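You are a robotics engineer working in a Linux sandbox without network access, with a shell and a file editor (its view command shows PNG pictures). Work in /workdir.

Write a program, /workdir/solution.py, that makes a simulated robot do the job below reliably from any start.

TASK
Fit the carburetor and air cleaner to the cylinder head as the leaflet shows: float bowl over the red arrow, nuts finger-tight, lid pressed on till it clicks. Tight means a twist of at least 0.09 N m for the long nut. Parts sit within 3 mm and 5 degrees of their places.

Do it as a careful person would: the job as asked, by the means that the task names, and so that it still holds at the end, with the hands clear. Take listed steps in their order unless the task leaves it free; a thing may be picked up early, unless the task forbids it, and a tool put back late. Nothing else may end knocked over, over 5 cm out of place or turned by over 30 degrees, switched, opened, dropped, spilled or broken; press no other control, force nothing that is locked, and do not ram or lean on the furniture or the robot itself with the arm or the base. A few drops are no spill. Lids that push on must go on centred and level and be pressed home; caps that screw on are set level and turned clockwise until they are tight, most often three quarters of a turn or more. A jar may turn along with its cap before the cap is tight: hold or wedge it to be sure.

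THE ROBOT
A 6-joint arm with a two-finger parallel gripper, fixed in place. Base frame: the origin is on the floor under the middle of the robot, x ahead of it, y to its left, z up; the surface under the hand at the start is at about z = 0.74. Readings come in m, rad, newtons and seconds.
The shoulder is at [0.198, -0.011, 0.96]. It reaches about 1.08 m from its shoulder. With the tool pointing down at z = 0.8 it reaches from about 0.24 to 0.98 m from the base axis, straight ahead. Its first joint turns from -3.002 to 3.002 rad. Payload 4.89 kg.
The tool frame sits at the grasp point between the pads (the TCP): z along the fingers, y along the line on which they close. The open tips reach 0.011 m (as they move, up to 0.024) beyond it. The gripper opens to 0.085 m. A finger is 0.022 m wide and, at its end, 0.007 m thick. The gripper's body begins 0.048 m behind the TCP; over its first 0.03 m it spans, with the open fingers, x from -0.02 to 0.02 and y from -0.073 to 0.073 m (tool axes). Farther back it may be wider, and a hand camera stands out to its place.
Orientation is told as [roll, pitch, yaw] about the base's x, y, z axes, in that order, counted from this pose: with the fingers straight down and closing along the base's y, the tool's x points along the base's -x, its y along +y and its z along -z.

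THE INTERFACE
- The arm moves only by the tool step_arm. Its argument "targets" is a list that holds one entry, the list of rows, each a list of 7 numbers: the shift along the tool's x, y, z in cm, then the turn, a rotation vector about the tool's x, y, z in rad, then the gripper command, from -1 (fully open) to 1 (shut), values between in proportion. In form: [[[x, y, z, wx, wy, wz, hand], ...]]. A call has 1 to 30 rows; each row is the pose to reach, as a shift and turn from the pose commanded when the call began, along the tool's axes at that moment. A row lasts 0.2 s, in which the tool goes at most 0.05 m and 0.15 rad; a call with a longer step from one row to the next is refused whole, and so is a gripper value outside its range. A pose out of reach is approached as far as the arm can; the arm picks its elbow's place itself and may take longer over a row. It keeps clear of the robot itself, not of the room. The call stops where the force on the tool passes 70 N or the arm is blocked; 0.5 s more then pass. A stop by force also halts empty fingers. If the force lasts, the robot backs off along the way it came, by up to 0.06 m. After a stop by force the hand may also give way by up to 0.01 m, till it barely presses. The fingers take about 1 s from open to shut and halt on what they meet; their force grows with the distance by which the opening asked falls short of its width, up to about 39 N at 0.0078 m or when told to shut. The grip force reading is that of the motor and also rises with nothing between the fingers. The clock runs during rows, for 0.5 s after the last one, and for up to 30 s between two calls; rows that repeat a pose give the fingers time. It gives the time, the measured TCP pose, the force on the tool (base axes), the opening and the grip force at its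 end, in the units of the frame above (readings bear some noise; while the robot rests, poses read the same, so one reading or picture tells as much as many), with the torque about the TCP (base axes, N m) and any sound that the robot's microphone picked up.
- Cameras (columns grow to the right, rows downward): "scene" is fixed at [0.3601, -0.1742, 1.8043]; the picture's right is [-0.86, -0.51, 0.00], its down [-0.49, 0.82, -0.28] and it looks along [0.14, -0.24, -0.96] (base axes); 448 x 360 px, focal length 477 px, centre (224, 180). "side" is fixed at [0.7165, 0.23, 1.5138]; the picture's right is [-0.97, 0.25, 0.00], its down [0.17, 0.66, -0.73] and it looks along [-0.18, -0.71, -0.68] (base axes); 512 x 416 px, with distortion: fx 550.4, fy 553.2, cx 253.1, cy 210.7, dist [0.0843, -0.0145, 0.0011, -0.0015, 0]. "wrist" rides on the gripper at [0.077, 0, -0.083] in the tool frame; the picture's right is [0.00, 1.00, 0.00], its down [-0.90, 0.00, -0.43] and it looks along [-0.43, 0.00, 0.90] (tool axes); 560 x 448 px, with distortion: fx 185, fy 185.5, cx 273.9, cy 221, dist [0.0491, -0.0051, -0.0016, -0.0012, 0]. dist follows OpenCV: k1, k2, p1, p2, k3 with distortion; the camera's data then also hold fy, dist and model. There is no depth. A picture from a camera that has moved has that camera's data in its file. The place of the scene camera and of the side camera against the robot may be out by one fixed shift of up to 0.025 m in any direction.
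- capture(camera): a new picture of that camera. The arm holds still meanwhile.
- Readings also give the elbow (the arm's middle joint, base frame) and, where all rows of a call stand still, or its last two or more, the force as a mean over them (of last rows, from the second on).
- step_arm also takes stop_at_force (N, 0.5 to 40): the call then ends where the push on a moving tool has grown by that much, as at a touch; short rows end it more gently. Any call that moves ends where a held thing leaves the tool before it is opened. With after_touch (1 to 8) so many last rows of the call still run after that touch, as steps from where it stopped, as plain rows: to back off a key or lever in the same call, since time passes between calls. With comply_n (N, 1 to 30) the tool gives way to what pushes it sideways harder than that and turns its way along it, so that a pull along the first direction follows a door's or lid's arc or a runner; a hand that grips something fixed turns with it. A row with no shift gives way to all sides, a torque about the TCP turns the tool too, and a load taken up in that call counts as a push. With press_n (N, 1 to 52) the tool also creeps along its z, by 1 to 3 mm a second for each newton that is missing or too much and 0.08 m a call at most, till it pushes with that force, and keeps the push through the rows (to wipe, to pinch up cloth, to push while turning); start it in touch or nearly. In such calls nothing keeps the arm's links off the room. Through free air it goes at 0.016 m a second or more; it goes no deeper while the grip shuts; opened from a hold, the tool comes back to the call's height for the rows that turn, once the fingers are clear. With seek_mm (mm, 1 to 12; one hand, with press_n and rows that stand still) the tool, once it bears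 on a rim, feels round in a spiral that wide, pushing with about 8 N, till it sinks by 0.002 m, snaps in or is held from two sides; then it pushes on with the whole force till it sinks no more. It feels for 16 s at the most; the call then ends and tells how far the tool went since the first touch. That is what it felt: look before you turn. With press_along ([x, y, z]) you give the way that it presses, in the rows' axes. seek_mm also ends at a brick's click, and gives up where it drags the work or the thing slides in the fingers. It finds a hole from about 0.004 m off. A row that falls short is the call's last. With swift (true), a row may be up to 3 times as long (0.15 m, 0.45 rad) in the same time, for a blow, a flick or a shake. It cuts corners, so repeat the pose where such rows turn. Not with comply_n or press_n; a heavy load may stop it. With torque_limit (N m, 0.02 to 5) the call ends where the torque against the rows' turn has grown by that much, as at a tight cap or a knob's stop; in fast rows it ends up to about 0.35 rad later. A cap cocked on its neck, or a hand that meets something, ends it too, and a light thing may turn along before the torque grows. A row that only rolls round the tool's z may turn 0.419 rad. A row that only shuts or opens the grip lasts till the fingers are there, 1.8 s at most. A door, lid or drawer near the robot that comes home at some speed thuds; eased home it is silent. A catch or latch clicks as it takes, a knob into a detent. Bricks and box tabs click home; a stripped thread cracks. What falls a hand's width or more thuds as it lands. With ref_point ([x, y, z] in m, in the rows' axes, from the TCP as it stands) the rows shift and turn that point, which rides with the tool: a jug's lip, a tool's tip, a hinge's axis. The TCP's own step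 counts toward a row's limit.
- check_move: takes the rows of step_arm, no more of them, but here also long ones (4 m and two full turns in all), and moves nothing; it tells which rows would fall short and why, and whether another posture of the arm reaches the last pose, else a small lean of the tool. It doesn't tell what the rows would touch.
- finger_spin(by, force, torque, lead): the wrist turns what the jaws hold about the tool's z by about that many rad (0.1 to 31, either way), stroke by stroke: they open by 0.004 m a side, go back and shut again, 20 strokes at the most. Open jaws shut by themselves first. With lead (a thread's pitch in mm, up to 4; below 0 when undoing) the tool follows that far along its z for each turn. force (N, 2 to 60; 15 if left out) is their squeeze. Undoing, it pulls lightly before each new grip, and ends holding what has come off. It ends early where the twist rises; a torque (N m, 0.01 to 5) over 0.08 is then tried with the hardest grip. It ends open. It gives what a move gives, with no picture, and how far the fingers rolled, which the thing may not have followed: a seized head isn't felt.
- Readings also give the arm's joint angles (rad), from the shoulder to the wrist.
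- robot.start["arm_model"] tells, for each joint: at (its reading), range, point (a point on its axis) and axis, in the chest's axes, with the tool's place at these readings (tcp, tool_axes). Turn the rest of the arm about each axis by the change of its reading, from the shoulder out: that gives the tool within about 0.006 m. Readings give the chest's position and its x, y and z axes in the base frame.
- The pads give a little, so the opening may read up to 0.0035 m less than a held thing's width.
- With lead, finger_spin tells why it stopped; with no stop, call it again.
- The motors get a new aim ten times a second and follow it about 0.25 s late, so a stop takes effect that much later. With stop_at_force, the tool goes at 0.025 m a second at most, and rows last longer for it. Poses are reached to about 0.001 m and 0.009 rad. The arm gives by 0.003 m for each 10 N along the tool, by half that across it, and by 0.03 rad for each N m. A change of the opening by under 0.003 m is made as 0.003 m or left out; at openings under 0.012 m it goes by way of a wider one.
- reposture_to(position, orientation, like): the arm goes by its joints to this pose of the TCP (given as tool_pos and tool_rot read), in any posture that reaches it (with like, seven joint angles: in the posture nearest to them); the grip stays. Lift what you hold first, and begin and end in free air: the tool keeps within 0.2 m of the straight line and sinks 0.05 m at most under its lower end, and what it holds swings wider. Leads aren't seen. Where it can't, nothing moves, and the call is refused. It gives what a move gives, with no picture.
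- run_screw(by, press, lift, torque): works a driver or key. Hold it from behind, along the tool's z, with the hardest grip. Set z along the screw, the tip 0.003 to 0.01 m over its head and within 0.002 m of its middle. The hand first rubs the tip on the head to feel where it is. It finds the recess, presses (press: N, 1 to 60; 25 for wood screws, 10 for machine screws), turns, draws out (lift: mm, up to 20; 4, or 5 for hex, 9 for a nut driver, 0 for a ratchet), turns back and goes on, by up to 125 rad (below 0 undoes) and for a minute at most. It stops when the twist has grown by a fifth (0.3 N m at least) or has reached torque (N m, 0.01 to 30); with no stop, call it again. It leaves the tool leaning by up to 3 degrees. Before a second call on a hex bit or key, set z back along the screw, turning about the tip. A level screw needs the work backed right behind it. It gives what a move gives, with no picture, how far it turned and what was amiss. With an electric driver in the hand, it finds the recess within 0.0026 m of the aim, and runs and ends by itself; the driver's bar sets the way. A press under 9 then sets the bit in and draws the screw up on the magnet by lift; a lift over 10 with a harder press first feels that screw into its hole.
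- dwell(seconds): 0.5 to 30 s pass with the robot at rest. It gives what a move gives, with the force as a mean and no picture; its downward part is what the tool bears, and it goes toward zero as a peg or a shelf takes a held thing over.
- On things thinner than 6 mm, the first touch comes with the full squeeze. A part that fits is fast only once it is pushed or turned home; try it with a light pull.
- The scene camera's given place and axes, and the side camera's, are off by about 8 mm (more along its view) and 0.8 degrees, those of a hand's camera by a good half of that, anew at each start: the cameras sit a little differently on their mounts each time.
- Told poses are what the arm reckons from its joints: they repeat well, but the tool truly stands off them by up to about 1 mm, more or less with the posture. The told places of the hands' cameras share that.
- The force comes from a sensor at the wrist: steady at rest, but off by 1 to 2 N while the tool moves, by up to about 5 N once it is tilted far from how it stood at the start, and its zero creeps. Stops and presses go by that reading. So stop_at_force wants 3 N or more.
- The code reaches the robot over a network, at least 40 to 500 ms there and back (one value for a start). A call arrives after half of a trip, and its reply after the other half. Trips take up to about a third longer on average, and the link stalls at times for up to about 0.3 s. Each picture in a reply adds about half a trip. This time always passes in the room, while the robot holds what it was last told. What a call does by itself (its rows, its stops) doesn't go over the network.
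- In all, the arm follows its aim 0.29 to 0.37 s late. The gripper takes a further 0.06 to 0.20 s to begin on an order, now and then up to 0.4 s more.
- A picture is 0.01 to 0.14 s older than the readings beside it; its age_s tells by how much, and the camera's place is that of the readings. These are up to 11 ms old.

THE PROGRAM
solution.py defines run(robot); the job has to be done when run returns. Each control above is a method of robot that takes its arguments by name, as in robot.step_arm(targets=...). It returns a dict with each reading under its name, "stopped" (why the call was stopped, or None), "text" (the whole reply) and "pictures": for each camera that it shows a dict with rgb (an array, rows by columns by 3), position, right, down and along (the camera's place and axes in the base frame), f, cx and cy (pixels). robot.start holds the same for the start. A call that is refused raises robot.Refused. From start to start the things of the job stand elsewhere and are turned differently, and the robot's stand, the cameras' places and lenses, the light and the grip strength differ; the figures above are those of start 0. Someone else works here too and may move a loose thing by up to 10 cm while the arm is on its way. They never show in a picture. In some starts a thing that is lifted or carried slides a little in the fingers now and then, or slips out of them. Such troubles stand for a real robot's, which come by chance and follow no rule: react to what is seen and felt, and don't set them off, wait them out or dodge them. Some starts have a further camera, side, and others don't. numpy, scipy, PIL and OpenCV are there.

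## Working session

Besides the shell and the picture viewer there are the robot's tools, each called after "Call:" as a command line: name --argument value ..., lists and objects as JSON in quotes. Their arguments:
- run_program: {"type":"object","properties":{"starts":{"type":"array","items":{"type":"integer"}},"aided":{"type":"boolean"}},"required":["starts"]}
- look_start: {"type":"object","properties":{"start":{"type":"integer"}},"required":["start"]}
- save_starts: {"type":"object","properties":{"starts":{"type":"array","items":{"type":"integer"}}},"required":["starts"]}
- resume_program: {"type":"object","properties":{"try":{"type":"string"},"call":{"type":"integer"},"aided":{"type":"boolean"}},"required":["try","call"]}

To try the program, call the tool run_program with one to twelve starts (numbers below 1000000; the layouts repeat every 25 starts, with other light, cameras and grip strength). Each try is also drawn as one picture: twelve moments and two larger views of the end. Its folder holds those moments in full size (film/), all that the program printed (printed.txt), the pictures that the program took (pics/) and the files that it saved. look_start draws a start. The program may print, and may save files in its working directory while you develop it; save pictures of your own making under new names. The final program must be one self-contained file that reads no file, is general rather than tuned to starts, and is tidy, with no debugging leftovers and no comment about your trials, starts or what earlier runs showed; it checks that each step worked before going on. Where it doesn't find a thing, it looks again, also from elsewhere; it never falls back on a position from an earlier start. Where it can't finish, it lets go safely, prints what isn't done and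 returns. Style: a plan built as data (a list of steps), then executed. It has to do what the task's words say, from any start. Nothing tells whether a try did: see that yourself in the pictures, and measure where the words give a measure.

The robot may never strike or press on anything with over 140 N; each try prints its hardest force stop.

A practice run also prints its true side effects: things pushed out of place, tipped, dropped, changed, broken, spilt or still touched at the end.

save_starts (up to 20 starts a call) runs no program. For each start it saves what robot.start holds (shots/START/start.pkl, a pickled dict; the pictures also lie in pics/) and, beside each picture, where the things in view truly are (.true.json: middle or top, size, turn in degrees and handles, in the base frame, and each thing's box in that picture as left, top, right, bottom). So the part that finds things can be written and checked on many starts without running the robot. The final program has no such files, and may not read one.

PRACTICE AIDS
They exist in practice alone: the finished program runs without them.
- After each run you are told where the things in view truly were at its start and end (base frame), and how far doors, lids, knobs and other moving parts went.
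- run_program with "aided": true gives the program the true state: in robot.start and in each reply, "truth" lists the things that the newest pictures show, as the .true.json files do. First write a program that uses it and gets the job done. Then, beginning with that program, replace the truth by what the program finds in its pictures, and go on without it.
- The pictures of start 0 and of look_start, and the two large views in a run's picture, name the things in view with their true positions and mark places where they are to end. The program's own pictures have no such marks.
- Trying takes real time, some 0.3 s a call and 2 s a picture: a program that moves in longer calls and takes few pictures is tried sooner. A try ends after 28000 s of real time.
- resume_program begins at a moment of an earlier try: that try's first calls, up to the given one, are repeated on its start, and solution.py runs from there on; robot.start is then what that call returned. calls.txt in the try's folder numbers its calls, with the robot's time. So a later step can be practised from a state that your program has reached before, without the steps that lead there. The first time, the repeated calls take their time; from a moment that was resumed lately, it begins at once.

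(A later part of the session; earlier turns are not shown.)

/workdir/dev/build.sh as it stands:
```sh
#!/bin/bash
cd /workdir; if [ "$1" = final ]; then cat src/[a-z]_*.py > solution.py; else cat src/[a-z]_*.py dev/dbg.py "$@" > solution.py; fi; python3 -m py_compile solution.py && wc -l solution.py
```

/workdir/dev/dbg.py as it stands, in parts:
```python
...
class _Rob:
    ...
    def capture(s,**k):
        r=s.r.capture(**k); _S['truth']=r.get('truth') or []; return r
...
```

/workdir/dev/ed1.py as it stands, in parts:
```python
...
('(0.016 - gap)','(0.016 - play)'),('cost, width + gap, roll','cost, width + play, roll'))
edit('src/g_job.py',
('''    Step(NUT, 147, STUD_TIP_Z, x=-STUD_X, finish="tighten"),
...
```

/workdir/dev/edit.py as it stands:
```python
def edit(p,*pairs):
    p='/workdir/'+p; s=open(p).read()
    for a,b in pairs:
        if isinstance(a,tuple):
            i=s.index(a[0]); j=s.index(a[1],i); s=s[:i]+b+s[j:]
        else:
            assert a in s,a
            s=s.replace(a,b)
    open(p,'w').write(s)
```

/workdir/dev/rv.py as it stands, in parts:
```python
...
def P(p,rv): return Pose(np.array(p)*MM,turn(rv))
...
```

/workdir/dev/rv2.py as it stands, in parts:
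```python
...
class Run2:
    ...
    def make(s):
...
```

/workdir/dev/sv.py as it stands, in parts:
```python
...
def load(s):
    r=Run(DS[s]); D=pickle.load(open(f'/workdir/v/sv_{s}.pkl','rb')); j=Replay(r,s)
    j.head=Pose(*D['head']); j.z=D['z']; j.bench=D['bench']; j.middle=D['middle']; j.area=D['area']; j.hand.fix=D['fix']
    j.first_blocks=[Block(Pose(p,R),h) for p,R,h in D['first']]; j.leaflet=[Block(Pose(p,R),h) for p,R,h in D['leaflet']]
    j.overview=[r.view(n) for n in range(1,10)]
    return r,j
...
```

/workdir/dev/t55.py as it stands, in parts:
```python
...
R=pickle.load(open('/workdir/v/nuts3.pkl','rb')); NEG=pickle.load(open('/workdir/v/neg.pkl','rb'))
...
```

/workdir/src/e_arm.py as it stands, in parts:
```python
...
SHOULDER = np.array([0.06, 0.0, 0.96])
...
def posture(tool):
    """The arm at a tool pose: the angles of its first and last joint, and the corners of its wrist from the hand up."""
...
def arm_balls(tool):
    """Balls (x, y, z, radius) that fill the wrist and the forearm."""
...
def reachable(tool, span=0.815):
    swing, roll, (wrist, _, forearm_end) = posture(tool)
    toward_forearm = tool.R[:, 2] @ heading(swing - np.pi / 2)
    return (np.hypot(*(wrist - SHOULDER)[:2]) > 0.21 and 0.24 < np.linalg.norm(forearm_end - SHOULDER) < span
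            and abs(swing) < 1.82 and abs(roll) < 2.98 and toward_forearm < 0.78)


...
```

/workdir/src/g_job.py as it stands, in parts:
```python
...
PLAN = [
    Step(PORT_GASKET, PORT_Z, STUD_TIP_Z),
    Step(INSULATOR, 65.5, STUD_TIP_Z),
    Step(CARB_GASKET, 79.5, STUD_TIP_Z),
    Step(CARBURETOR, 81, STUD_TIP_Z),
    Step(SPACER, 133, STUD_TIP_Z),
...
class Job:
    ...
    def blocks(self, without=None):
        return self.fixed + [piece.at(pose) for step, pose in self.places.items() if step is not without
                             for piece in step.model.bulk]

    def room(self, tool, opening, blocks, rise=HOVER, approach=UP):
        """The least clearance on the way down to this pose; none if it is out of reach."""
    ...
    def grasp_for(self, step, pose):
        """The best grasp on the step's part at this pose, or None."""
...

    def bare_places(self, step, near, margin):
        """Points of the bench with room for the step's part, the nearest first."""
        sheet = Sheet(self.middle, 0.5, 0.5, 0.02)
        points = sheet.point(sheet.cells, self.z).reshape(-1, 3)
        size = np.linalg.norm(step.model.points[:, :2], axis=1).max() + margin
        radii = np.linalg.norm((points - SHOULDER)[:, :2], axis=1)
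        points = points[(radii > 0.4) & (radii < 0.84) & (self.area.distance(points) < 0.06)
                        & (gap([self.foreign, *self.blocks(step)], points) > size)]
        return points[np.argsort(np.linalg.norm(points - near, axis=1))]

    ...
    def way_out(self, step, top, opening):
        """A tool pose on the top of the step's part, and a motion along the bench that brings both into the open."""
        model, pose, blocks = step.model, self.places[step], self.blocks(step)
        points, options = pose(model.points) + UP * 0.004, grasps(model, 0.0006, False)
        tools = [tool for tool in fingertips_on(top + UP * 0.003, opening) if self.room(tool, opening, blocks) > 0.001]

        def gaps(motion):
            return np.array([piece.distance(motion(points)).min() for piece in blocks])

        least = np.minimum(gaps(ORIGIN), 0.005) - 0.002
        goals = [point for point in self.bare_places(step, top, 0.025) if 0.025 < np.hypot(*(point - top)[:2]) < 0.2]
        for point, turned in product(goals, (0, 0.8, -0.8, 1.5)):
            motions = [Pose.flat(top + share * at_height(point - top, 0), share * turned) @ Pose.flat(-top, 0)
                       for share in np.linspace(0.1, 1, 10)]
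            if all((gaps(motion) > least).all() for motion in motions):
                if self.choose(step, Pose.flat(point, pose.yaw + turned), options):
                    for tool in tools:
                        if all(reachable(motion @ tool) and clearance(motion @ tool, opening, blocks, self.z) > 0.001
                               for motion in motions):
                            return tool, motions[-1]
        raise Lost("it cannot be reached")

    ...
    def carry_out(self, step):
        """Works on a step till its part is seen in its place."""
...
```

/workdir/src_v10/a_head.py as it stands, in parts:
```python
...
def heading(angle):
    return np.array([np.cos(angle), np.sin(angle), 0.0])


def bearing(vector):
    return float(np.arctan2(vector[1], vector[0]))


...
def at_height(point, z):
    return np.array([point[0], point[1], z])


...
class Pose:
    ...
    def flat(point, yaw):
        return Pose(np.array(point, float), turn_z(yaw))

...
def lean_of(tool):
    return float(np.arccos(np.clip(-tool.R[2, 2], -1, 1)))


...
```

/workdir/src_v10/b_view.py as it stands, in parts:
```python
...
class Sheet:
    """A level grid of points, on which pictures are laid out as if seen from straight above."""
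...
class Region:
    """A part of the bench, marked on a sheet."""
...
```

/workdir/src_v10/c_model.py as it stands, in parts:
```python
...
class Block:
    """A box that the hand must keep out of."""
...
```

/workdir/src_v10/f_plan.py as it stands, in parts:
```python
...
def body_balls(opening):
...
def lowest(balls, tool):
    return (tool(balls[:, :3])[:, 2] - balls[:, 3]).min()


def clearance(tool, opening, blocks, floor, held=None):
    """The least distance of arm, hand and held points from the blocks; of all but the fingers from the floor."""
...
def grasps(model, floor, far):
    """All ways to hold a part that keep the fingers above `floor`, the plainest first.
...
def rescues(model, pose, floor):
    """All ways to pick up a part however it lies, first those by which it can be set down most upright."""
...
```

```bash
cd /workdir && export OMP_NUM_THREADS=1 OPENBLAS_NUM_THREADS=1 && cat > dev/t62.py <<'EOF'
exec(open('/workdir/dev/rv2.py').read())
r=Run2('079_start2007'); j=r.make(); st=PLAN[3]
D=pickle.load(open('/workdir/v/s2_079_start2007.pkl','rb'))
for k in (3,4,5): j.places[PLAN[k]]=D['places'][k]
j.done=PLAN[:3]
pose=j.places[st]=Pose.flat((1.0266,-.4559,j.z),np.radians(41.2)); B=j.blocks(st)
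def info(t,o):
    sw,ro,(w,_,f)=posture(t); return (np.linalg.norm(f-SHOULDER),ro,t.R[:,2]@heading(sw-np.pi/2),np.degrees(lean_of(t)),clearance(t,o,B,j.z+.006),clearance(t,o,[],j.z+.006),j.room(t,o,B))
def worst(t,o):
    c=[clearance(t,o,[b],-9) for b in B]; k=int(np.argmin(c)); bb=body_balls(o); ab=arm_balls(t)
    return k,round(c[k],3),B[k].half.round(3),'low body',int(np.argmin(t(bb[:,:3])[:,2]-bb[:,3])),round(lowest(bb,t)-j.z,3),'low arm',round((ab[:,2]-ab[:,3]).min()-j.z,3)
if __name__=='__main__':
  for name,G in (('far',grasps(st.model,.0006,True)),('resc',rescues(st.model,pose,j.z+.0012))):
    G=[g for g in G if reachable(pose@g.tool,.817)]
    G=sorted(G,key=lambda g:-clearance(pose@g.tool,g.opening,B,j.z+.006))
    print(name,len(G))
    for g in G[:18:3]: print('  ',np.round(info(pose@g.tool,g.opening),3),round(g.width,4),worst(pose@g.tool,g.opening))
  print(j.leaflet[0].pose.p,np.degrees(j.leaflet[0].pose.yaw))
EOF
time python3 dev/t62.py
```

```text
far 408
   [ 0.816 -2.891  0.251 60.126 -0.019  0.029  0.   ] 0.059 (4, np.float64(-0.019), array([0.003, 0.003, 0.076]), 'low body', 8, np.float64(0.052), 'low arm', np.float64(0.035))
   [ 0.816  0.25   0.251 60.126 -0.019  0.008  0.   ] 0.059 (4, np.float64(-0.019), array([0.003, 0.003, 0.076]), 'low body', 25, np.float64(0.014), 'low arm', np.float64(0.035))
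   [ 0.815 -2.883  0.238 57.639 -0.022  0.041  0.   ] 0.059 (4, np.float64(-0.022), array([0.003, 0.003, 0.076]), 'low body', 8, np.float64(0.053), 'low arm', np.float64(0.047))
   [ 0.815  0.259  0.238 57.639 -0.022  0.013  0.   ] 0.059 (4, np.float64(-0.022), array([0.003, 0.003, 0.076]), 'low body', 25, np.float64(0.019), 'low arm', np.float64(0.047))
   [ 0.814 -2.858  0.225 60.283 -0.023  0.027 -0.023] 0.0593 (4, np.float64(-0.023), array([0.003, 0.003, 0.076]), 'low body', 8, np.float64(0.048), 'low arm', np.float64(0.033))
   [ 0.814  0.283  0.225 60.283 -0.023  0.006 -0.023] 0.0593 (4, np.float64(-0.023), array([0.003, 0.003, 0.076]), 'low body', 25, np.float64(0.012), 'low arm', np.float64(0.033))
resc 20
   [ 0.813 -2.936  0.29  56.    -0.009  0.036 -0.009] 0.0588 (4, np.float64(-0.009), array([0.003, 0.003, 0.076]), 'low body', 0, np.float64(0.045), 'low arm', np.float64(0.042))
   [ 0.813  0.206  0.29  56.    -0.009  0.003 -0.009] 0.0588 (4, np.float64(-0.009), array([0.003, 0.003, 0.076]), 'low body', 25, np.float64(0.009), 'low arm', np.float64(0.042))
   [ 0.815  0.205  0.289 56.    -0.01   0.002 -0.01 ] 0.0588 (4, np.float64(-0.01), array([0.003, 0.003, 0.076]), 'low body', 25, np.float64(0.008), 'low arm', np.float64(0.04))
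   [ 0.815 -2.937  0.289 56.    -0.011  0.042  0.   ] 0.0588 (4, np.float64(-0.011), array([0.003, 0.003, 0.076]), 'low body', 0, np.float64(0.05), 'low arm', np.float64(0.048))
   [ 0.816 -2.903  0.254 48.    -0.016  0.046  0.   ] 0.0588 (4, np.float64(-0.016), array([0.003, 0.003, 0.076]), 'low body', 0, np.float64(0.052), 'low arm', np.float64(0.08))
   [ 0.816  0.239  0.254 48.    -0.016  0.023  0.   ] 0.0588 (4, np.float64(-0.016), array([0.003, 0.003, 0.076]), 'low body', 25, np.float64(0.029), 'low arm', np.float64(0.08))
[ 0.8548 -0.6954  0.874 ] -135.66492289978908
real	0m3.319s
user	0m3.230s
sys	0m0.059s
```

```bash
cd /workdir && export OMP_NUM_THREADS=1 OPENBLAS_NUM_THREADS=1 && cp -r src src_v11 && cat dev/dbg.py | head -70; python3 - <<'EOF'
exec(open('/workdir/dev/edit.py').read())
edit('src/g_job.py',('def bare_places(self, step, near, margin):','def bare_places(self, step, near, margin, farthest=0.84):'),
('(radii < 0.84)','(radii < farthest)'),
('''        goals = [point for point in self.bare_places(step, top, 0.025) if 0.025 < np.hypot(*(point - top)[:2]) < 0.2]
''','''        farthest = max(0.84, np.hypot(*(top - SHOULDER)[:2]) - 0.03)
        goals = [point for point in self.bare_places(step, top, 0.025, farthest)
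                 if 0.025 < np.hypot(*(point - top)[:2]) < 0.2]
'''))
EOF
cat > dev/t63.py <<'EOF'
exec(open('/workdir/dev/t62.py').read().split("if __name__")[0])
top=at_height(pose(st.model.centre),pose(st.model.corners)[:,2].max()); t0=time.time()
tool,m=j.way_out(st,top,.02); print(time.time()-t0,np.round(info(tool,.02),3),(m@pose).p,np.degrees((m@pose).yaw))
g=j.grasp_for(st,m@pose); print(g.cost,g.fits,np.round(info(m@pose@g.tool,g.opening),3))
EOF
timeout 400 python3 dev/t63.py
```

```text
# ---- dev logging
import pickle,time as _t
np.set_printoptions(precision=3,suppress=True,linewidth=200,legacy='1.25')
_L=open('dbg.txt','w'); _S={'n':0,'job':None,'pics':[],'truth':[],'holds':{}}
def dbg(*a): print(f"[{_S['job'].hand.reply['time_s']:.0f}s p{_S['n']}]",*a,file=_L,flush=True)
def mm(p): return '('+' '.join(f'{x*1000:.1f}' for x in p)+')'
def pp(p): return 'None' if p is None else mm(p.p)+' rv('+' '.join(f'{x:.3f}' for x in turn_of(p.R))+')'
def _wrap(cls,name,after):
    f=getattr(cls,name) if cls else globals()[name]
    def g(*a,**k):
        try: r=f(*a,**k)
        except Trouble as e:
            if not getattr(e,'told',0): dbg('!! TROUBLE',name,e); e.told=1
            raise
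        after(r,*a,**k); return r
    setattr(cls,name,g) if cls else globals().__setitem__(name,g)
class _Rob:
    def __init__(s,r): s.r=r
    def __getattr__(s,k): return getattr(s.r,k)
    def capture(s,**k):
        r=s.r.capture(**k); _S['truth']=r.get('truth') or []; return r
def _init(r,j,robot): _S['job']=j; j.hand.robot=_Rob(robot)
_wrap(Job,'__init__',_init)
def _true(name,near):
    c=[t for t in _S['truth'] if t['name']==name]
    return min(c,key=lambda t:np.linalg.norm(np.array(t['centre'])-near)) if c else None
def _tr(name,near):
    t=_true(name,near); return '' if not t else f"TRUE ({' '.join(f'{x*1000:.0f}' for x in t['centre'])}) y{t['yaw']:.0f} t{t['tilt']}"
def _look(v,h):
    _S['n']+=1; j=_S['job']
    _S['pics'].append((h.pose.p,h.pose.R,h.opening,_S['truth']))
    pickle.dump(dict(pics=_S['pics'],fix=h.fix,z=j.z,bench=j.bench,head=j.head and (j.head.p,j.head.R),holds=_S['holds']),open('dbg.pkl','wb'))
_wrap(Hand,'look',_look)
def _note(r,h,reply):
    if _S['job'] and (reply.get('stopped') or 'heard' in reply['text'] or 'rolled' in reply['text']):
        hd=_S['job'].hold; j=_S['job']
        at=mm((j.head.inverse()@h.pose@hd.pose@(NUT_LYING if hd.step.model is NUT else Pose.flat((0,0,0),0))).p) if hd else mm(h.pose.p)
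        dbg('    reply:',(reply.get('stopped') or '').replace('the force on the tool changed by as much','touch')[:44],reply.get('heard',''),reply.get('fingers rolled',''),at,reply['contact_force'],h.opening)
_wrap(Hand,'note',_note)
_wrap(Hand,'grip',lambda r,h,o:dbg('   grip',round(o,4),'->',h.opening,h.reply['finger_force'],h.reply['contact_force']))
def _keep(name):
    def f(r,*a,**k): _S[name]=r
    _wrap(None,name,f)
_keep('sighting'); _keep('best_fit')
_fit=fit
def fit(*a,**k):
    r=_fit(*a,**k); _S.setdefault('fits',[]).append(r[1]); return r
_wrap(Job,'still_there',lambda r,j,s,*a:dbg('   there' if r else '   NOT THERE',pp(_S['sighting'].pose),f"{_S['sighting'].like:.2f}",'' if r else _tr(s.model.name,j.places[s].p)))
_wrap(Job,'survey',lambda r,j:dbg('SURVEY',j.hand.fix*1000,f'{j.z:.4f}',pp(j.head),f"{_S['sighting'].like:.2f}",len(j.fixed),'missing',[s.model.name for s in PLAN if s not in j.places]))
_wrap(Job,'way_out',lambda r,j,s,*a:dbg('  way out',pp(r[0]),pp(r[1])))
_wrap(Job,'drag',lambda r,j,s:dbg('  dragged',pp(j.places[s]),mm(j.hand.pose.p)))
_wrap(Job,'grasp_for',lambda r,j,s,p:dbg('  NO GRASP') if r is None else dbg('  choose',(r.fits,round(r.cost,2),round(r.width,4),'lean',round(lean_of(j.places[s]@r.tool),2)),*([] if j.places[s].tilt<.08 else ['RESCUE',mm(r.tool.p),'slope',round((j.places[s]@r.tool).R[2,1],2)])))
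_wrap(Job,'free_place',lambda r,j,s,h:dbg('  free place',pp(r)))
_mh=Job.measure_hold
def _measure(j):
    _S['fits']=[]
    try: return _mh(j)
    finally:
        h=j.hold; t=_true(h.step.model.name,j.hand.pose.p); d=h.pads.shifted(-UP*(tip_reach(h.grasp.width)-.004))
        _S['holds'][_S['n']]=(h.step.model.name,h.pose.p,h.pose.R)
        dbg('   hold',mm(d.p[[0,2]]),f"{turn_of(d.R)[1]:.3f} share {_S['fits'][0]:.2f} {max(_S['fits']):.2f} n={len(h.outline.point)}"+(f" TWIST {np.degrees(turn_of(d.R)).round(1)}" if np.abs(turn_of(d.R)[[0,2]]).max()>.02 else ""),
            '' if not t else f"TRUE {mm((j.hand.pose@h.pose).inverse()(np.array(t['centre'])))} tilt {t['tilt']}")
Job.measure_hold=_measure
def _rel(j,s): return pp(j.head.inverse()@j.places[s]@(NUT_LYING if s.model is NUT else Pose.flat((0,0,0),0)))
_wrap(Job,'seated',lambda r,j,s,*a:dbg('  SEATED' if r else '  NOT SEATED',s.model.name,_rel(j,s),f"{_S['best_fit'][1]:.2f}",_tr(s.model.name,j.places[s].p)))
_lg=Job.let_go
def _let(j):
    s=j.hold.step; _lg(j); dbg('  let go',_rel(j,s),'base',j.base and mm((j.head.inverse()@j.base).p))
3.7168209552764893 [ 0.812  2.584 -0.555 51.566  0.013  0.069  0.013] [ 0.9809 -0.316   0.7403] 87.03662361046587
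0.20515832259482214 True [ 0.805  2.709 -0.112 15.     0.067  0.067  0.067]
```

```bash
cd /workdir && sed -n '71,200p' dev/dbg.py; ls dev | tr '\n' ' '
```

```text
Job.let_go=_let
for _n in ('take','set_on','set_down','find','travel','tighten','press','carry_out','finish','look_round','look_at'): _wrap(Job,_n,lambda *a,**k:None)
_cr=Hand.creep
def _creep(h,goal,*a,**k):
    _S['forces']=[h.force[2]]; r=_cr(h,goal,*a,**k); f=_S.pop('forces'); j=_S['job']; hd=j.hold
    at=mm((j.head.inverse()@h.pose@hd.pose@(NUT_LYING if hd.step.model is NUT else ORIGIN)).p) if hd else mm(h.pose.p-goal.p)
    dbg('    creep','TOUCH' if r else 'free',at,' '.join(f'{x-f[0]:.1f}' for x in f[1:])); return r
Hand.creep=_creep
_wrap(Hand,'move',lambda r,h,*a,**k:_S.get('forces',[]).append(h.force[2]))
_mv=Hand.move
def _move(h,goal,*a,**k):
    try: return _mv(h,goal,*a,**k)
    except Trouble as e:
        if 'short' in str(e):
            dbg('   short: at',pp(h.pose),'goal',pp(goal),'gap',h.pose.gap_to(goal),'q',h.reply['joint angles'],'post',posture(goal)[:2],np.linalg.norm(posture(goal)[2][2]-SHOULDER))
            st=h.pose.inverse()@goal
            dbg('   ',h.robot.check_move(targets=[[[*map(float,100*st.p),*map(float,turn_of(st.R)),-1.0]]])['text'][:400])
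        raise
Hand.move=_move
_sp=Job.sight
_sg=sighting
def sighting(*a):
    s=_sg(*a); _S.setdefault('all',[]).append(s); return s
def eul(p): return '['+' '.join(f'{x:.0f}' for x in np.degrees(Rotation.from_matrix(p.R).as_euler('xyz')))+']'
def _sight(j,step,v,*a,**k):
    _S['all']=[]; t=_t.process_time(); R=_sp(j,step,v,*a,**k); r=R[0]; m=step.model
    o=max((e for e in _S['all'] if not any(e.pose.near(r.pose@q,.2,.5) for q in [ORIGIN,HALF_TURN][:1+m.symmetric])),key=lambda e:e.weight,default=None)
    if j.foreign is not None or r.like<0.4: dbg('spot',m.name,len(v),'FALLEN'*(step in j.fallen),mm(r.pose.p),eul(r.pose),f'{r.like:.2f} w{r.weight:.1f}',f'/{o.weight:.1f}' if o else '',f'{_t.process_time()-t:.0f}s',_tr(m.name,r.pose.p))
    return R
Job.sight=_sight
_rc=Job.recover
def _recover(j,s,t):
    dbg('  recover',s.model.name,'held' if j.hold else '',mm(j.hand.pose.p)); _rc(j,s,t)
Job.recover=_recover
_run=run
def run(robot):
    import traceback
    try: _run(robot)
    except Exception as e: dbg('CRASH',traceback.format_exc()); print('CRASH',repr(e))
base.py build.sh cal.pkl cam.py dbg.py dims.py e1.py e10.py e11.py e12.py e13.py e14.py e15.py e16.py e17.py e18.py e19.py e2.py e20.py e21.py e3.py e4.py e5.py e6.py e7.py e8.py e9.py ed1.py ed2.py ed3.py ed4.py edit.py heads.pkl heads.py lib.py log.sh mk.sh mkresume.py mont.py plan.py probe1.py rv.py rv2.py sheet.py show.py sv.py t1.py t10.py t11.py t12.py t13.py t14.py t15.py t16.py t17.py t18.py t19.py t2.py t20.py t21.py t22.py t23.py t24.py t25.py t26.py t27.py t28.py t29.py t3.py t30.py t31.py t32.py t33.py t34.py t35.py t36.py t37.py t38.py t39.py t4.py t40.py t41.py t42.py t43.py t44.py t45.py t46.py t47.py t48.py t49.py t5.py t50.py t51.py t52.py t53.py t54.py t55.py t56.py t57.py t58.py t59.py t6.py t60.py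 t61.py t62.py t63.py t7.py t8.py t9.py tab.py tab2.py v1.py x.py x_self.py x_touch.py 
```

```bash
cd /workdir && export OMP_NUM_THREADS=1 OPENBLAS_NUM_THREADS=1 && cat > dev/mk2.py <<'EOF'
# a resume program for a try of the final build: RUN step
exec(open('/workdir/dev/rv2.py').read())
import base64,zlib
r=Run2(sys.argv[1]); j=r.make(); k=int(sys.argv[2])
D=pickle.load(open(f'/workdir/v/s2_{r.name}.pkl','rb'))
pl=lambda p:(p.p.tolist(),p.R.tolist())
reg=lambda g:base64.b64encode(zlib.compress(np.uint8(g.gaps<0).tobytes())).decode()
S=dict(fix=j.hand.fix.tolist(),z=float(j.z),bench=j.bench.tolist(),head=pl(j.head),middle=j.middle.tolist(),mount=pl(j.hand.mount),
  fixed=[(pl(b.pose),b.half.tolist()) for b in j.fixed],leaflet=[(pl(b.pose),b.half.tolist()) for b in j.leaflet],
  places={i:pl(j.places[PLAN[i]] if i<k else p) for i,p in D['places'].items()},area=reg(j.area),foreign=reg(j.foreign))
open('/workdir/dev/res.py','w').write(f'''
def run(robot):
    import base64,zlib,traceback
    S={S!r}; P=lambda t:Pose(np.array(t[0]),np.array(t[1]))
    rep=robot.dwell(seconds=0.5); rep['pictures']={{c:robot.capture(camera=c)['pictures'][c] for c in ('scene','wrist')}}
    R=_Rob(robot); R.start=rep; j=Job(R); j.hand.mount=P(S['mount']); j.hand.fix=np.array(S['fix']); j.z=S['z']; j.bench=np.array(S['bench']); j.head=P(S['head'])
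    j.fixed=[Block(P(a),np.array(b)) for a,b in S['fixed']]; j.leaflet=[Block(P(a),np.array(b)) for a,b in S['leaflet']]
    j.places={{PLAN[i]:P(p) for i,p in S['places'].items()}}; j.done=PLAN[:{k}]
    sh=Sheet(np.array(S['middle']),0.6,0.9,0.004,bearing(S['middle']))
    for n in ('area','foreign'): setattr(j,n,Region(sh,np.frombuffer(zlib.decompress(base64.b64decode(S[n])),np.uint8).reshape(sh.cells.shape[:2])>0))
    try: j.carry_out(PLAN[{k}]); print('done')
    except Exception: print(traceback.format_exc())
''')
EOF
python3 dev/mk2.py 079_start2007 3 && dev/build.sh dev/res.py
```

```text
2106 solution.py
```

Call:
resume_program --try "079_start2007" --call 172

```text
start 2007: the program ran to its end; ended at 1266 s after 253 calls; force stops 0; side effects: none; picture: runs/080_start2007/film.png
truly, at the start (base frame, m): port gasket middle [0.805, -0.19, 0.755], turned -159.0 degrees; insulator block middle [1.043, -0.268, 0.747], turned 126.0 degrees; carburetor gasket middle [0.829, -0.251, 0.755], turned -159.0 degrees; carburetor middle [0.964, -0.406, 0.766], turned 44.0 degrees; spacer plate middle [0.852, -0.311, 0.756], turned -159.0 degrees; air cleaner base middle [0.527, -0.613, 0.746], turned 167.0 degrees; pleated filter middle [0.381, -0.722, 0.754], turned 94.0 degrees; foam pad middle [0.809, -0.509, 0.744], turned -1.0 degrees; long nut middle [0.486, -0.709, 0.747], turned 151.0 degrees; long nut middle [0.502, -0.889, 0.747], turned 92.0 degrees; air cleaner lid middle [0.464, -0.386, 0.761], turned 111.0 degrees
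truly, at the end (base frame, m): port gasket middle [0.682, -0.399, 0.805], turned -135.0 degrees; insulator block middle [0.691, -0.408, 0.812], turned -134.0 degrees; carburetor gasket middle [0.683, -0.4, 0.82], turned -134.0 degrees; carburetor middle [0.672, -0.393, 0.847], turned -135.0 degrees; spacer plate middle [0.852, -0.311, 0.756], turned -159.0 degrees; air cleaner base middle [0.527, -0.613, 0.746], turned 167.0 degrees; pleated filter middle [0.381, -0.722, 0.754], turned 94.0 degrees; foam pad middle [0.809, -0.509, 0.744], turned -1.0 degrees; long nut middle [0.486, -0.709, 0.747], turned 151.0 degrees; long nut middle [0.502, -0.889, 0.747], turned 92.0 degrees; air cleaner lid middle [0.464, -0.386, 0.761], turned 111.0 degrees; gasket stand middle [0.829, -0.25, 0.747], turned -159.0 degrees; carburetor leaflet middle [0.869, -0.705, 0.873], turned -135.0 degrees
carburetor: it is no longer where it was seen
carburetor: it is no longer where it was seen
carburetor: it is no longer where it was seen
carburetor: the arm fell short of a pose
carburetor: it slipped in the fingers
done
```

```bash
cd /workdir && cp v/solution_079.py solution.py; cut -c1-220 runs/080_start2007/dbg.txt | head -70
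```

```text
[353s p2] spot carburetor 2  (1025.8 -455.3 739.8) [-0 -0 41] 0.30 w9.7 /7.7 3s 
[353s p2]   NO GRASP
[353s p2]   way out (1010.4 -452.6 818.5) rv(-2.794 -0.119 -1.349) (-60.4 -734.6 0.0) rv(0.000 0.000 0.800)
[378s p2]     creep TOUCH (-0.1 -0.1 53.8) -0.3 2.3
[390s p2]   dragged (980.9 -316.0 739.8) rv(-0.000 -0.002 1.516) (968.5 -325.6 857.5)
[405s p5] spot carburetor 3 FALLEN (1015.0 -425.9 739.9) [-0 -0 26] 0.56 w22.9 /22.1 104s 
[444s p8] spot carburetor 4 FALLEN (1015.0 -426.3 739.7) [-1 -0 26] 0.58 w34.1 /33.3 99s 
[444s p8]   choose (False, 3.88, 0.0602, 'lean', 0.81)
[481s p9]    there (1014.4 -426.1 739.5) rv(-0.001 -0.000 0.460) 0.68 
[487s p9]     reply: stopped in row 2: the arm was blocked (forea   (1015.0 -416.9 821.8) [0.2, 0.5, 1.1] 0.0744
[488s p9] !! TROUBLE take it is no longer where it was seen
[488s p9]   recover carburetor  (1010.3 -423.3 841.0)
[505s p12] spot carburetor 3 FALLEN (1014.5 -426.2 739.5) [-0 0 25] 0.62 w25.8 /25.0 103s 
[543s p15] spot carburetor 4 FALLEN (1014.6 -426.0 739.5) [-0 0 25] 0.61 w36.1 /35.3 100s 
[543s p15]   choose (False, 3.94, 0.0602, 'lean', 0.81)
[579s p16]    there (1014.6 -426.3 739.2) rv(-0.002 -0.000 0.458) 0.39 
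[583s p16]     reply: stopped in row 12: the arm was blocked (fore   (1019.8 -409.8 828.9) [0.0, -0.5, 0.7] 0.0744
[585s p16] !! TROUBLE take it is no longer where it was seen
[585s p16]   recover carburetor  (1008.5 -422.1 840.6)
[596s p19] spot carburetor 3 FALLEN (1014.5 -426.2 739.6) [-0 0 26] 0.62 w25.5 /24.8 101s 
[634s p22] spot carburetor 4 FALLEN (1014.6 -426.1 739.6) [-1 0 26] 0.61 w36.3 /35.4 94s 
[634s p22]   choose (False, 3.98, 0.0602, 'lean', 0.73)
[672s p23]    there (1014.5 -425.7 739.3) rv(-0.001 0.000 0.463) 0.66 
[677s p23]     reply: stopped in row 4: the arm was blocked (forea   (1013.8 -418.3 816.0) [0.4, -0.2, 1.4] 0.0744
[679s p23] !! TROUBLE take it is no longer where it was seen
[679s p23]   recover carburetor  (1009.8 -423.1 841.2)
[696s p26] spot carburetor 3 FALLEN (1014.5 -425.7 739.8) [-0 -0 26] 0.61 w25.2 /24.6 94s 
[736s p29] spot carburetor 4 FALLEN (1014.6 -426.0 739.6) [-1 0 26] 0.61 w35.8 /34.8 91s 
[736s p29]   choose (False, 3.98, 0.0597, 'lean', 0.84)
[736s p29]   way out (1005.0 -411.5 818.4) rv(2.248 -1.142 1.086) (-36.2 5.5 0.0) rv(0.000 0.000 0.000)
[781s p29]     reply: stopped in row 3: touch as was asked; the co   (1004.9 -411.3 815.5) [0.9, -0.9, 3.0] 0.0205
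[781s p29]     creep TOUCH (-0.2 0.2 53.7) -0.6 1.9 0.9
[789s p29] !! TROUBLE move the arm fell short of a pose
[789s p29]    short: at (970.6 -402.1 815.6) rv(2.250 -1.134 1.092) goal (968.7 -405.9 813.5) rv(2.248 -1.142 1.086) gap (0.004753796889319896, 0.007651873693948797) q [-0.464, 1.306, 0.0, 0.744, 2.897, 1.932, -2.836] po
[789s p29]     every row is in reach
[789s p29]   recover carburetor  (970.6 -402.1 815.6)
[791s p29]     reply: stopped in row 4: the arm was blocked (forea   (968.6 -402.8 822.5) [-0.1, 0.1, 1.4] 0.0205
[791s p29] !! TROUBLE move the arm met something
[811s p32] spot carburetor 3 FALLEN (982.1 -417.8 739.8) [-1 0 28] 0.61 w25.6 /25.0 93s 
[860s p35] spot carburetor 4 FALLEN (982.3 -417.6 739.6) [-0 -0 28] 0.57 w32.8 /32.1 89s 
[860s p35]   choose (False, 2.52, 0.0588, 'lean', 0.66)
[900s p36]    there (982.0 -417.2 739.4) rv(-0.001 -0.001 0.492) 0.61 
[908s p36]     creep free (-0.2 0.3 0.2) 0.1 1.0 0.8
[908s p37]    there (982.2 -417.3 739.5) rv(-0.001 -0.001 0.488) 0.65 
[913s p37]    grip 0.0508 -> 0.0589 22.9 [0.1, 0.1, 1.4]
[915s p38]   free place (718.3 -220.1 740.3) rv(0.000 0.000 0.494)
[930s p38]     creep free (-152.4 -101.9 -1.0) 0.8 0.5 0.6
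[934s p38]    grip 0.0698 -> 0.0704 0.1 [0.3, -0.6, 1.7]
[934s p38]   let go (-152.4 -101.9 -1.0) rv(0.002 0.002 2.854) base None
[956s p41] spot carburetor 3 FALLEN (717.7 -219.4 739.8) [-0 0 28] 0.68 w30.5 /29.2 92s 
[1012s p44] spot carburetor 4 FALLEN (717.8 -219.5 739.4) [-0 -0 28] 0.63 w38.9 /37.4 92s 
[1012s p44]   choose (True, 0.05, 0.0588, 'lean', 0.0)
[1051s p45]    there (717.5 -219.1 739.0) rv(0.000 -0.000 0.501) 0.50 
[1058s p45]     creep free (-0.5 -0.4 -0.0) -0.2 -0.1 0.3
[1058s p46]    there (717.7 -219.5 739.3) rv(-0.000 -0.000 0.499) 0.50 
[1063s p46]    grip 0.0508 -> 0.0589 23.1 [0.1, -0.3, 5.0]
[1065s p47]     reply: stopped in row 6: the held thing left the to   (-152.2 -103.0 43.8) [0.9, -0.6, 1.0] 0.0512
[1065s p47] !! TROUBLE move it slipped in the fingers
[1065s p47]   recover carburetor held (717.2 -218.7 839.3)
[1067s p47]    grip 0.0508 -> 0.0512 0.0 [1.1, -0.4, 0.8]
[1070s p47]    grip 0.0508 -> 0.0512 0.1 [0.9, -0.6, 0.8]
[1072s p47]    grip 0.0508 -> 0.0512 0.0 [1.1, -0.6, 0.7]
[1074s p47]    grip 0.0698 -> 0.0701 0.0 [1.2, -0.5, 1.1]
[1074s p47]   let go (-152.1 -103.1 43.8) rv(-0.009 -0.003 2.854) base None
[1094s p50] spot carburetor 3 FALLEN (717.0 -210.1 739.8) [-0 0 31] 0.66 w29.6 /28.3 92s 
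[1150s p53] spot carburetor 4 FALLEN (717.1 -210.2 739.4) [-0 -0 31] 0.63 w39.0 /37.9 94s 
[1150s p53]   choose (True, 0.05, 0.0588, 'lean', 0.0)
[1189s p54]    there (717.3 -210.1 739.5) rv(-0.001 -0.000 0.545) 0.52 
[1196s p54]     creep free (0.7 0.6 0.1) 0.1 -0.6 -0.4
[1196s p55]    there (717.4 -210.4 739.6) rv(-0.001 -0.001 0.549) 0.53 
```

```bash
cd /workdir && cmp solution.py v/solution_079.py && echo same && wc -l solution.py && python -c "import ast,sys; ast.parse(open('solution.py').read()); print('ok')" && grep -n -i -E "open\(|imwrite|pickle|truth|np\.save|np\.load|debug|TODO|trial|start [0-9]|run [0-9]" solution.py | head -30
```

```text
same
1983 solution.py
ok
```

```bash
cd /workdir && ls && sed -n 1,80p solution.py
```

```text
__pycache__
dev
pics
runs
shots
solution.py
src
src_v1
src_v10
src_v11
src_v2
src_v3
src_v4
src_v5
src_v6
src_v7
src_v8
src_v9
start0
v
"""Fits the carburetor and air cleaner to the cylinder head, in the order of the leaflet.

The hand camera is calibrated on the grain of the bench.  Edge models of the parts are then
found in its pictures.  PLAN lists the steps; each one looks at its part just before taking it,
measures it in the fingers, fits it, and checks the result.

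Lengths are in metres, except in the part models, which are drawn in millimetres.  The frame of
a part has its origin in the middle of its underside, x along the two studs and the red arrow
toward -y.
"""
from contextlib import suppress
from dataclasses import dataclass, replace
from functools import cache
from itertools import product

import cv2
import numpy as np
from scipy.optimize import least_squares
from scipy.spatial.transform import Rotation

MM = 0.001
BENCH_Z = 0.74
UP = np.array([0.0, 0.0, 1.0])
DOWN_AXES = np.diag([-1.0, 1.0, -1.0])      # the tool's axes at orientation [0, 0, 0]
CAMERA_IN_TOOL = np.array([0.0768, 0.0, -0.083])


class Trouble(Exception):
    """A move or a check did not work."""


class NoWay(Trouble):
    """A move was not begun, for want of room."""


class Lost(Trouble):
    """Trying again in the same way is not likely to help."""


FAULTS = (Trouble, ValueError, IndexError, cv2.error)       # a picture that shows too little can also break a fit


# ---------------------------------------------------------------- geometry

def turn(vector):
    return Rotation.from_rotvec(vector).as_matrix()


def turn_z(angle):
    return turn(UP * angle)


def turn_of(matrix):
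    return Rotation.from_matrix(matrix).as_rotvec()


def heading(angle):
    return np.array([np.cos(angle), np.sin(angle), 0.0])


def bearing(vector):
    return float(np.arctan2(vector[1], vector[0]))


def wrap(angle, period=2 * np.pi):
    return (angle + period / 2) % period - period / 2


def unit(vectors):
    return vectors / np.maximum(np.linalg.norm(vectors, axis=-1, keepdims=True), 1e-12)


def at_height(point, z):
    return np.array([point[0], point[1], z])


def tool_axes(yaw, lean=0.0):
    """Fingers down, then leaned so that they point along the heading `yaw`, away from the camera."""
    return turn_z(yaw) @ turn([0.0, -lean, 0.0]) @ DOWN_AXES
```

```bash
cd /workdir && mv src src_experiment_080 && cp -r src_v11 src && ls runs | tail -16 && for d in $(ls -d runs/079* 2>/dev/null); do for f in $(find $d -name printed.txt); do echo "== $f"; cat $f | cut -c1-200; done; done
```

```text
076_start1013
077_start519
078_start519
079_start2004
079_start2007
079_start2012
079_start2013
079_start2014
079_start2015
079_start2016
079_start2017
079_start2018
079_start2019
079_start2020
079_start2022
080_start2007
== runs/079_start2004/printed.txt
port gasket: fitted
insulator block: fitted
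carburetor gasket: fitted
carburetor: fitted
spacer plate: fitted
air cleaner base: fitted
long nut: fitted
long nut: fitted
pleated filter: fitted
foam pad: fitted
air cleaner lid: fitted
== runs/079_start2007/printed.txt
port gasket: fitted
insulator block: fitted
carburetor gasket: fitted
carburetor: it cannot be reached
carburetor: it cannot be reached
Stopped: the carburetor could not be fitted.  Not done: carburetor, spacer plate, air cleaner base, long nut, long nut, pleated filter, foam pad, air cleaner lid.
== runs/079_start2012/printed.txt
port gasket: fitted
insulator block: fitted
carburetor gasket: fitted
carburetor: fitted
spacer plate: fitted
air cleaner base: fitted
long nut: fitted
long nut: fitted
pleated filter: fitted
foam pad: fitted
air cleaner lid: fitted
== runs/079_start2013/printed.txt
port gasket: fitted
insulator block: it slipped in the fingers
insulator block: fitted
carburetor gasket: fitted
carburetor: fitted
spacer plate: fitted
air cleaner base: it is no longer where it was seen
air cleaner base: fitted
long nut: fitted
long nut: fitted
pleated filter: fitted
foam pad: fitted
air cleaner lid: fitted
== runs/079_start2014/printed.txt
port gasket: fitted
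insulator block: fitted
carburetor gasket: fitted
carburetor: fitted
spacer plate: fitted
air cleaner base: fitted
long nut: fitted
long nut: it slipped in the fingers
long nut: fitted
pleated filter: it slipped in the fingers
pleated filter: it slipped in the fingers
pleated filter: fitted
foam pad: fitted
air cleaner lid: fitted
== runs/079_start2015/printed.txt
port gasket: fitted
insulator block: fitted
carburetor gasket: fitted
carburetor: fitted
spacer plate: fitted
air cleaner base: fitted
long nut: fitted
long nut: fitted
pleated filter: fitted
foam pad: fitted
air cleaner lid: fitted
== runs/079_start2016/printed.txt
port gasket: fitted
insulator block: fitted
carburetor gasket: fitted
carburetor: fitted
spacer plate: fitted
air cleaner base: fitted
long nut: fitted
long nut: fitted
pleated filter: fitted
foam pad: fitted
air cleaner lid: fitted
== runs/079_start2017/printed.txt
port gasket: fitted
insulator block: fitted
carburetor gasket: fitted
carburetor: fitted
spacer plate: fitted
air cleaner base: fitted
long nut: fitted
long nut: it does not go on
long nut: fitted
pleated filter: it slipped in the fingers
pleated filter: the arm fell short of a pose
pleated filter: fitted
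foam pad: fitted
air cleaner lid: fitted
== runs/079_start2018/printed.txt
port gasket: fitted
insulator block: fitted
carburetor gasket: fitted
carburetor: fitted
spacer plate: fitted
air cleaner base: fitted
long nut: fitted
long nut: fitted
pleated filter: fitted
foam pad: fitted
air cleaner lid: fitted
== runs/079_start2019/printed.txt
port gasket: fitted
insulator block: fitted
carburetor gasket: fitted
carburetor: fitted
spacer plate: fitted
air cleaner base: it slipped in the fingers
air cleaner base: fitted
long nut: fitted
long nut: fitted
pleated filter: fitted
foam pad: fitted
air cleaner lid: fitted
== runs/079_start2020/printed.txt
port gasket: fitted
insulator block: fitted
carburetor gasket: fitted
carburetor: fitted
spacer plate: fitted
air cleaner base: fitted
long nut: fitted
long nut: fitted
pleated filter: fitted
foam pad: fitted
air cleaner lid: fitted
== runs/079_start2022/printed.txt
port gasket: fitted
insulator block: fitted
carburetor gasket: fitted
carburetor: fitted
spacer plate: fitted
air cleaner base: fitted
long nut: fitted
long nut: fitted
pleated filter: fitted
foam pad: fitted
air cleaner lid: fitted
```

```bash
cd /workdir && sed -n '1890,1983p' solution.py && cmp solution.py v/solution_079.py && echo same
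```

```text
    def press(self, step):
        hand = self.hand
        top = self.places[step](UP * step.model.points[:, 2].max())
        tool = Pose(top + UP * tip_reach(0.03), tool_axes(self.head.yaw + np.pi / 2))
        self.travel(tool.shifted(UP * 0.02), 0.03)
        hand.move(tool.shifted(-UP * 0.008), 0.001, touch=4)
        for force in (20, 35, 50, 52):
            hand.follow([hand.aim] * 10, press_n=force)
            if "heard" in hand.reply["text"]:
                break
        else:
            hand.rise(0.04)
            raise Trouble("it does not click")
        hand.rise(0.04)

    def recover(self, step, trouble):
        """Gets the hand empty and clear after a trouble."""
        print(f"{step.model.name}: {trouble}")
        hand = self.hand
        for _ in range(3):
            with suppress(Trouble):
                if self.hold:
                    self.fallen.add(step)
                    hand.grip(hand.asked)
                if self.hold and hand.gripping:
                    self.lift(0.015)
                    self.set_down(step)
        with suppress(Trouble):
            if self.hold and hand.gripping:
                hand.move(Pose(at_height(hand.aim.p, self.z), hand.aim.R), 0.002, touch=4)
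        if self.hold:
            self.let_go()
            if not self.on_stack(step):
                self.places[step] = Pose.flat(at_height(self.places[step](step.model.centre), self.z), 0)
        for straighten in (0.0, 0.4):
            with suppress(Trouble):
                hand.rise(0.03, straighten)
                break

    def finish(self, step):
        """Tightens or presses a part that is set on.  Tells whether it then is home."""
        for _ in range(3):
            try:
                getattr(self, step.finish)(step)
                if self.seated(step, FLOOR_Z):
                    return True
            except Trouble as trouble:
                self.recover(step, trouble)
            if not self.on_stack(step):
                return False
        raise Lost("it does not go home")

    def advance(self, step):
        """Takes the step's part and sets it on; or, where that cannot be done at once, brings it to a better place."""
        if not self.on_stack(step):
            self.find(step)
        grasp = self.grasp_for(step, self.places[step])
        if grasp is None or len(self.tried) > 2:
            self.drag(step)
        else:
            self.take(step, grasp)
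            (self.set_on if grasp.fits else self.set_down)(step)

    def carry_out(self, step):
        """Works on a step till its part is seen in its place."""
        losses = 0
        for _ in range(TRIES):
            try:
                if not (self.on_stack(step) and self.seated(step, step.seat)):
                    self.advance(step)
                elif not step.finish or self.finish(step):
                    return
            except FAULTS as trouble:
                self.recover(step, trouble)
                losses += isinstance(trouble, Lost)
            if losses > 1:
                break
        raise Trouble(f"the {step.model.name} could not be fitted")

    def run(self):
        self.survey()
        for step in PLAN:
            self.carry_out(step)
            self.done.append(step)
            print(f"{step.model.name}: fitted")


def run(robot):
    job = Job(robot)
    try:
        job.run()
    except FAULTS as trouble:
        print(f"Stopped: {trouble}.  Not done: {', '.join(step.model.name for step in PLAN if step not in job.done)}.")
same
```

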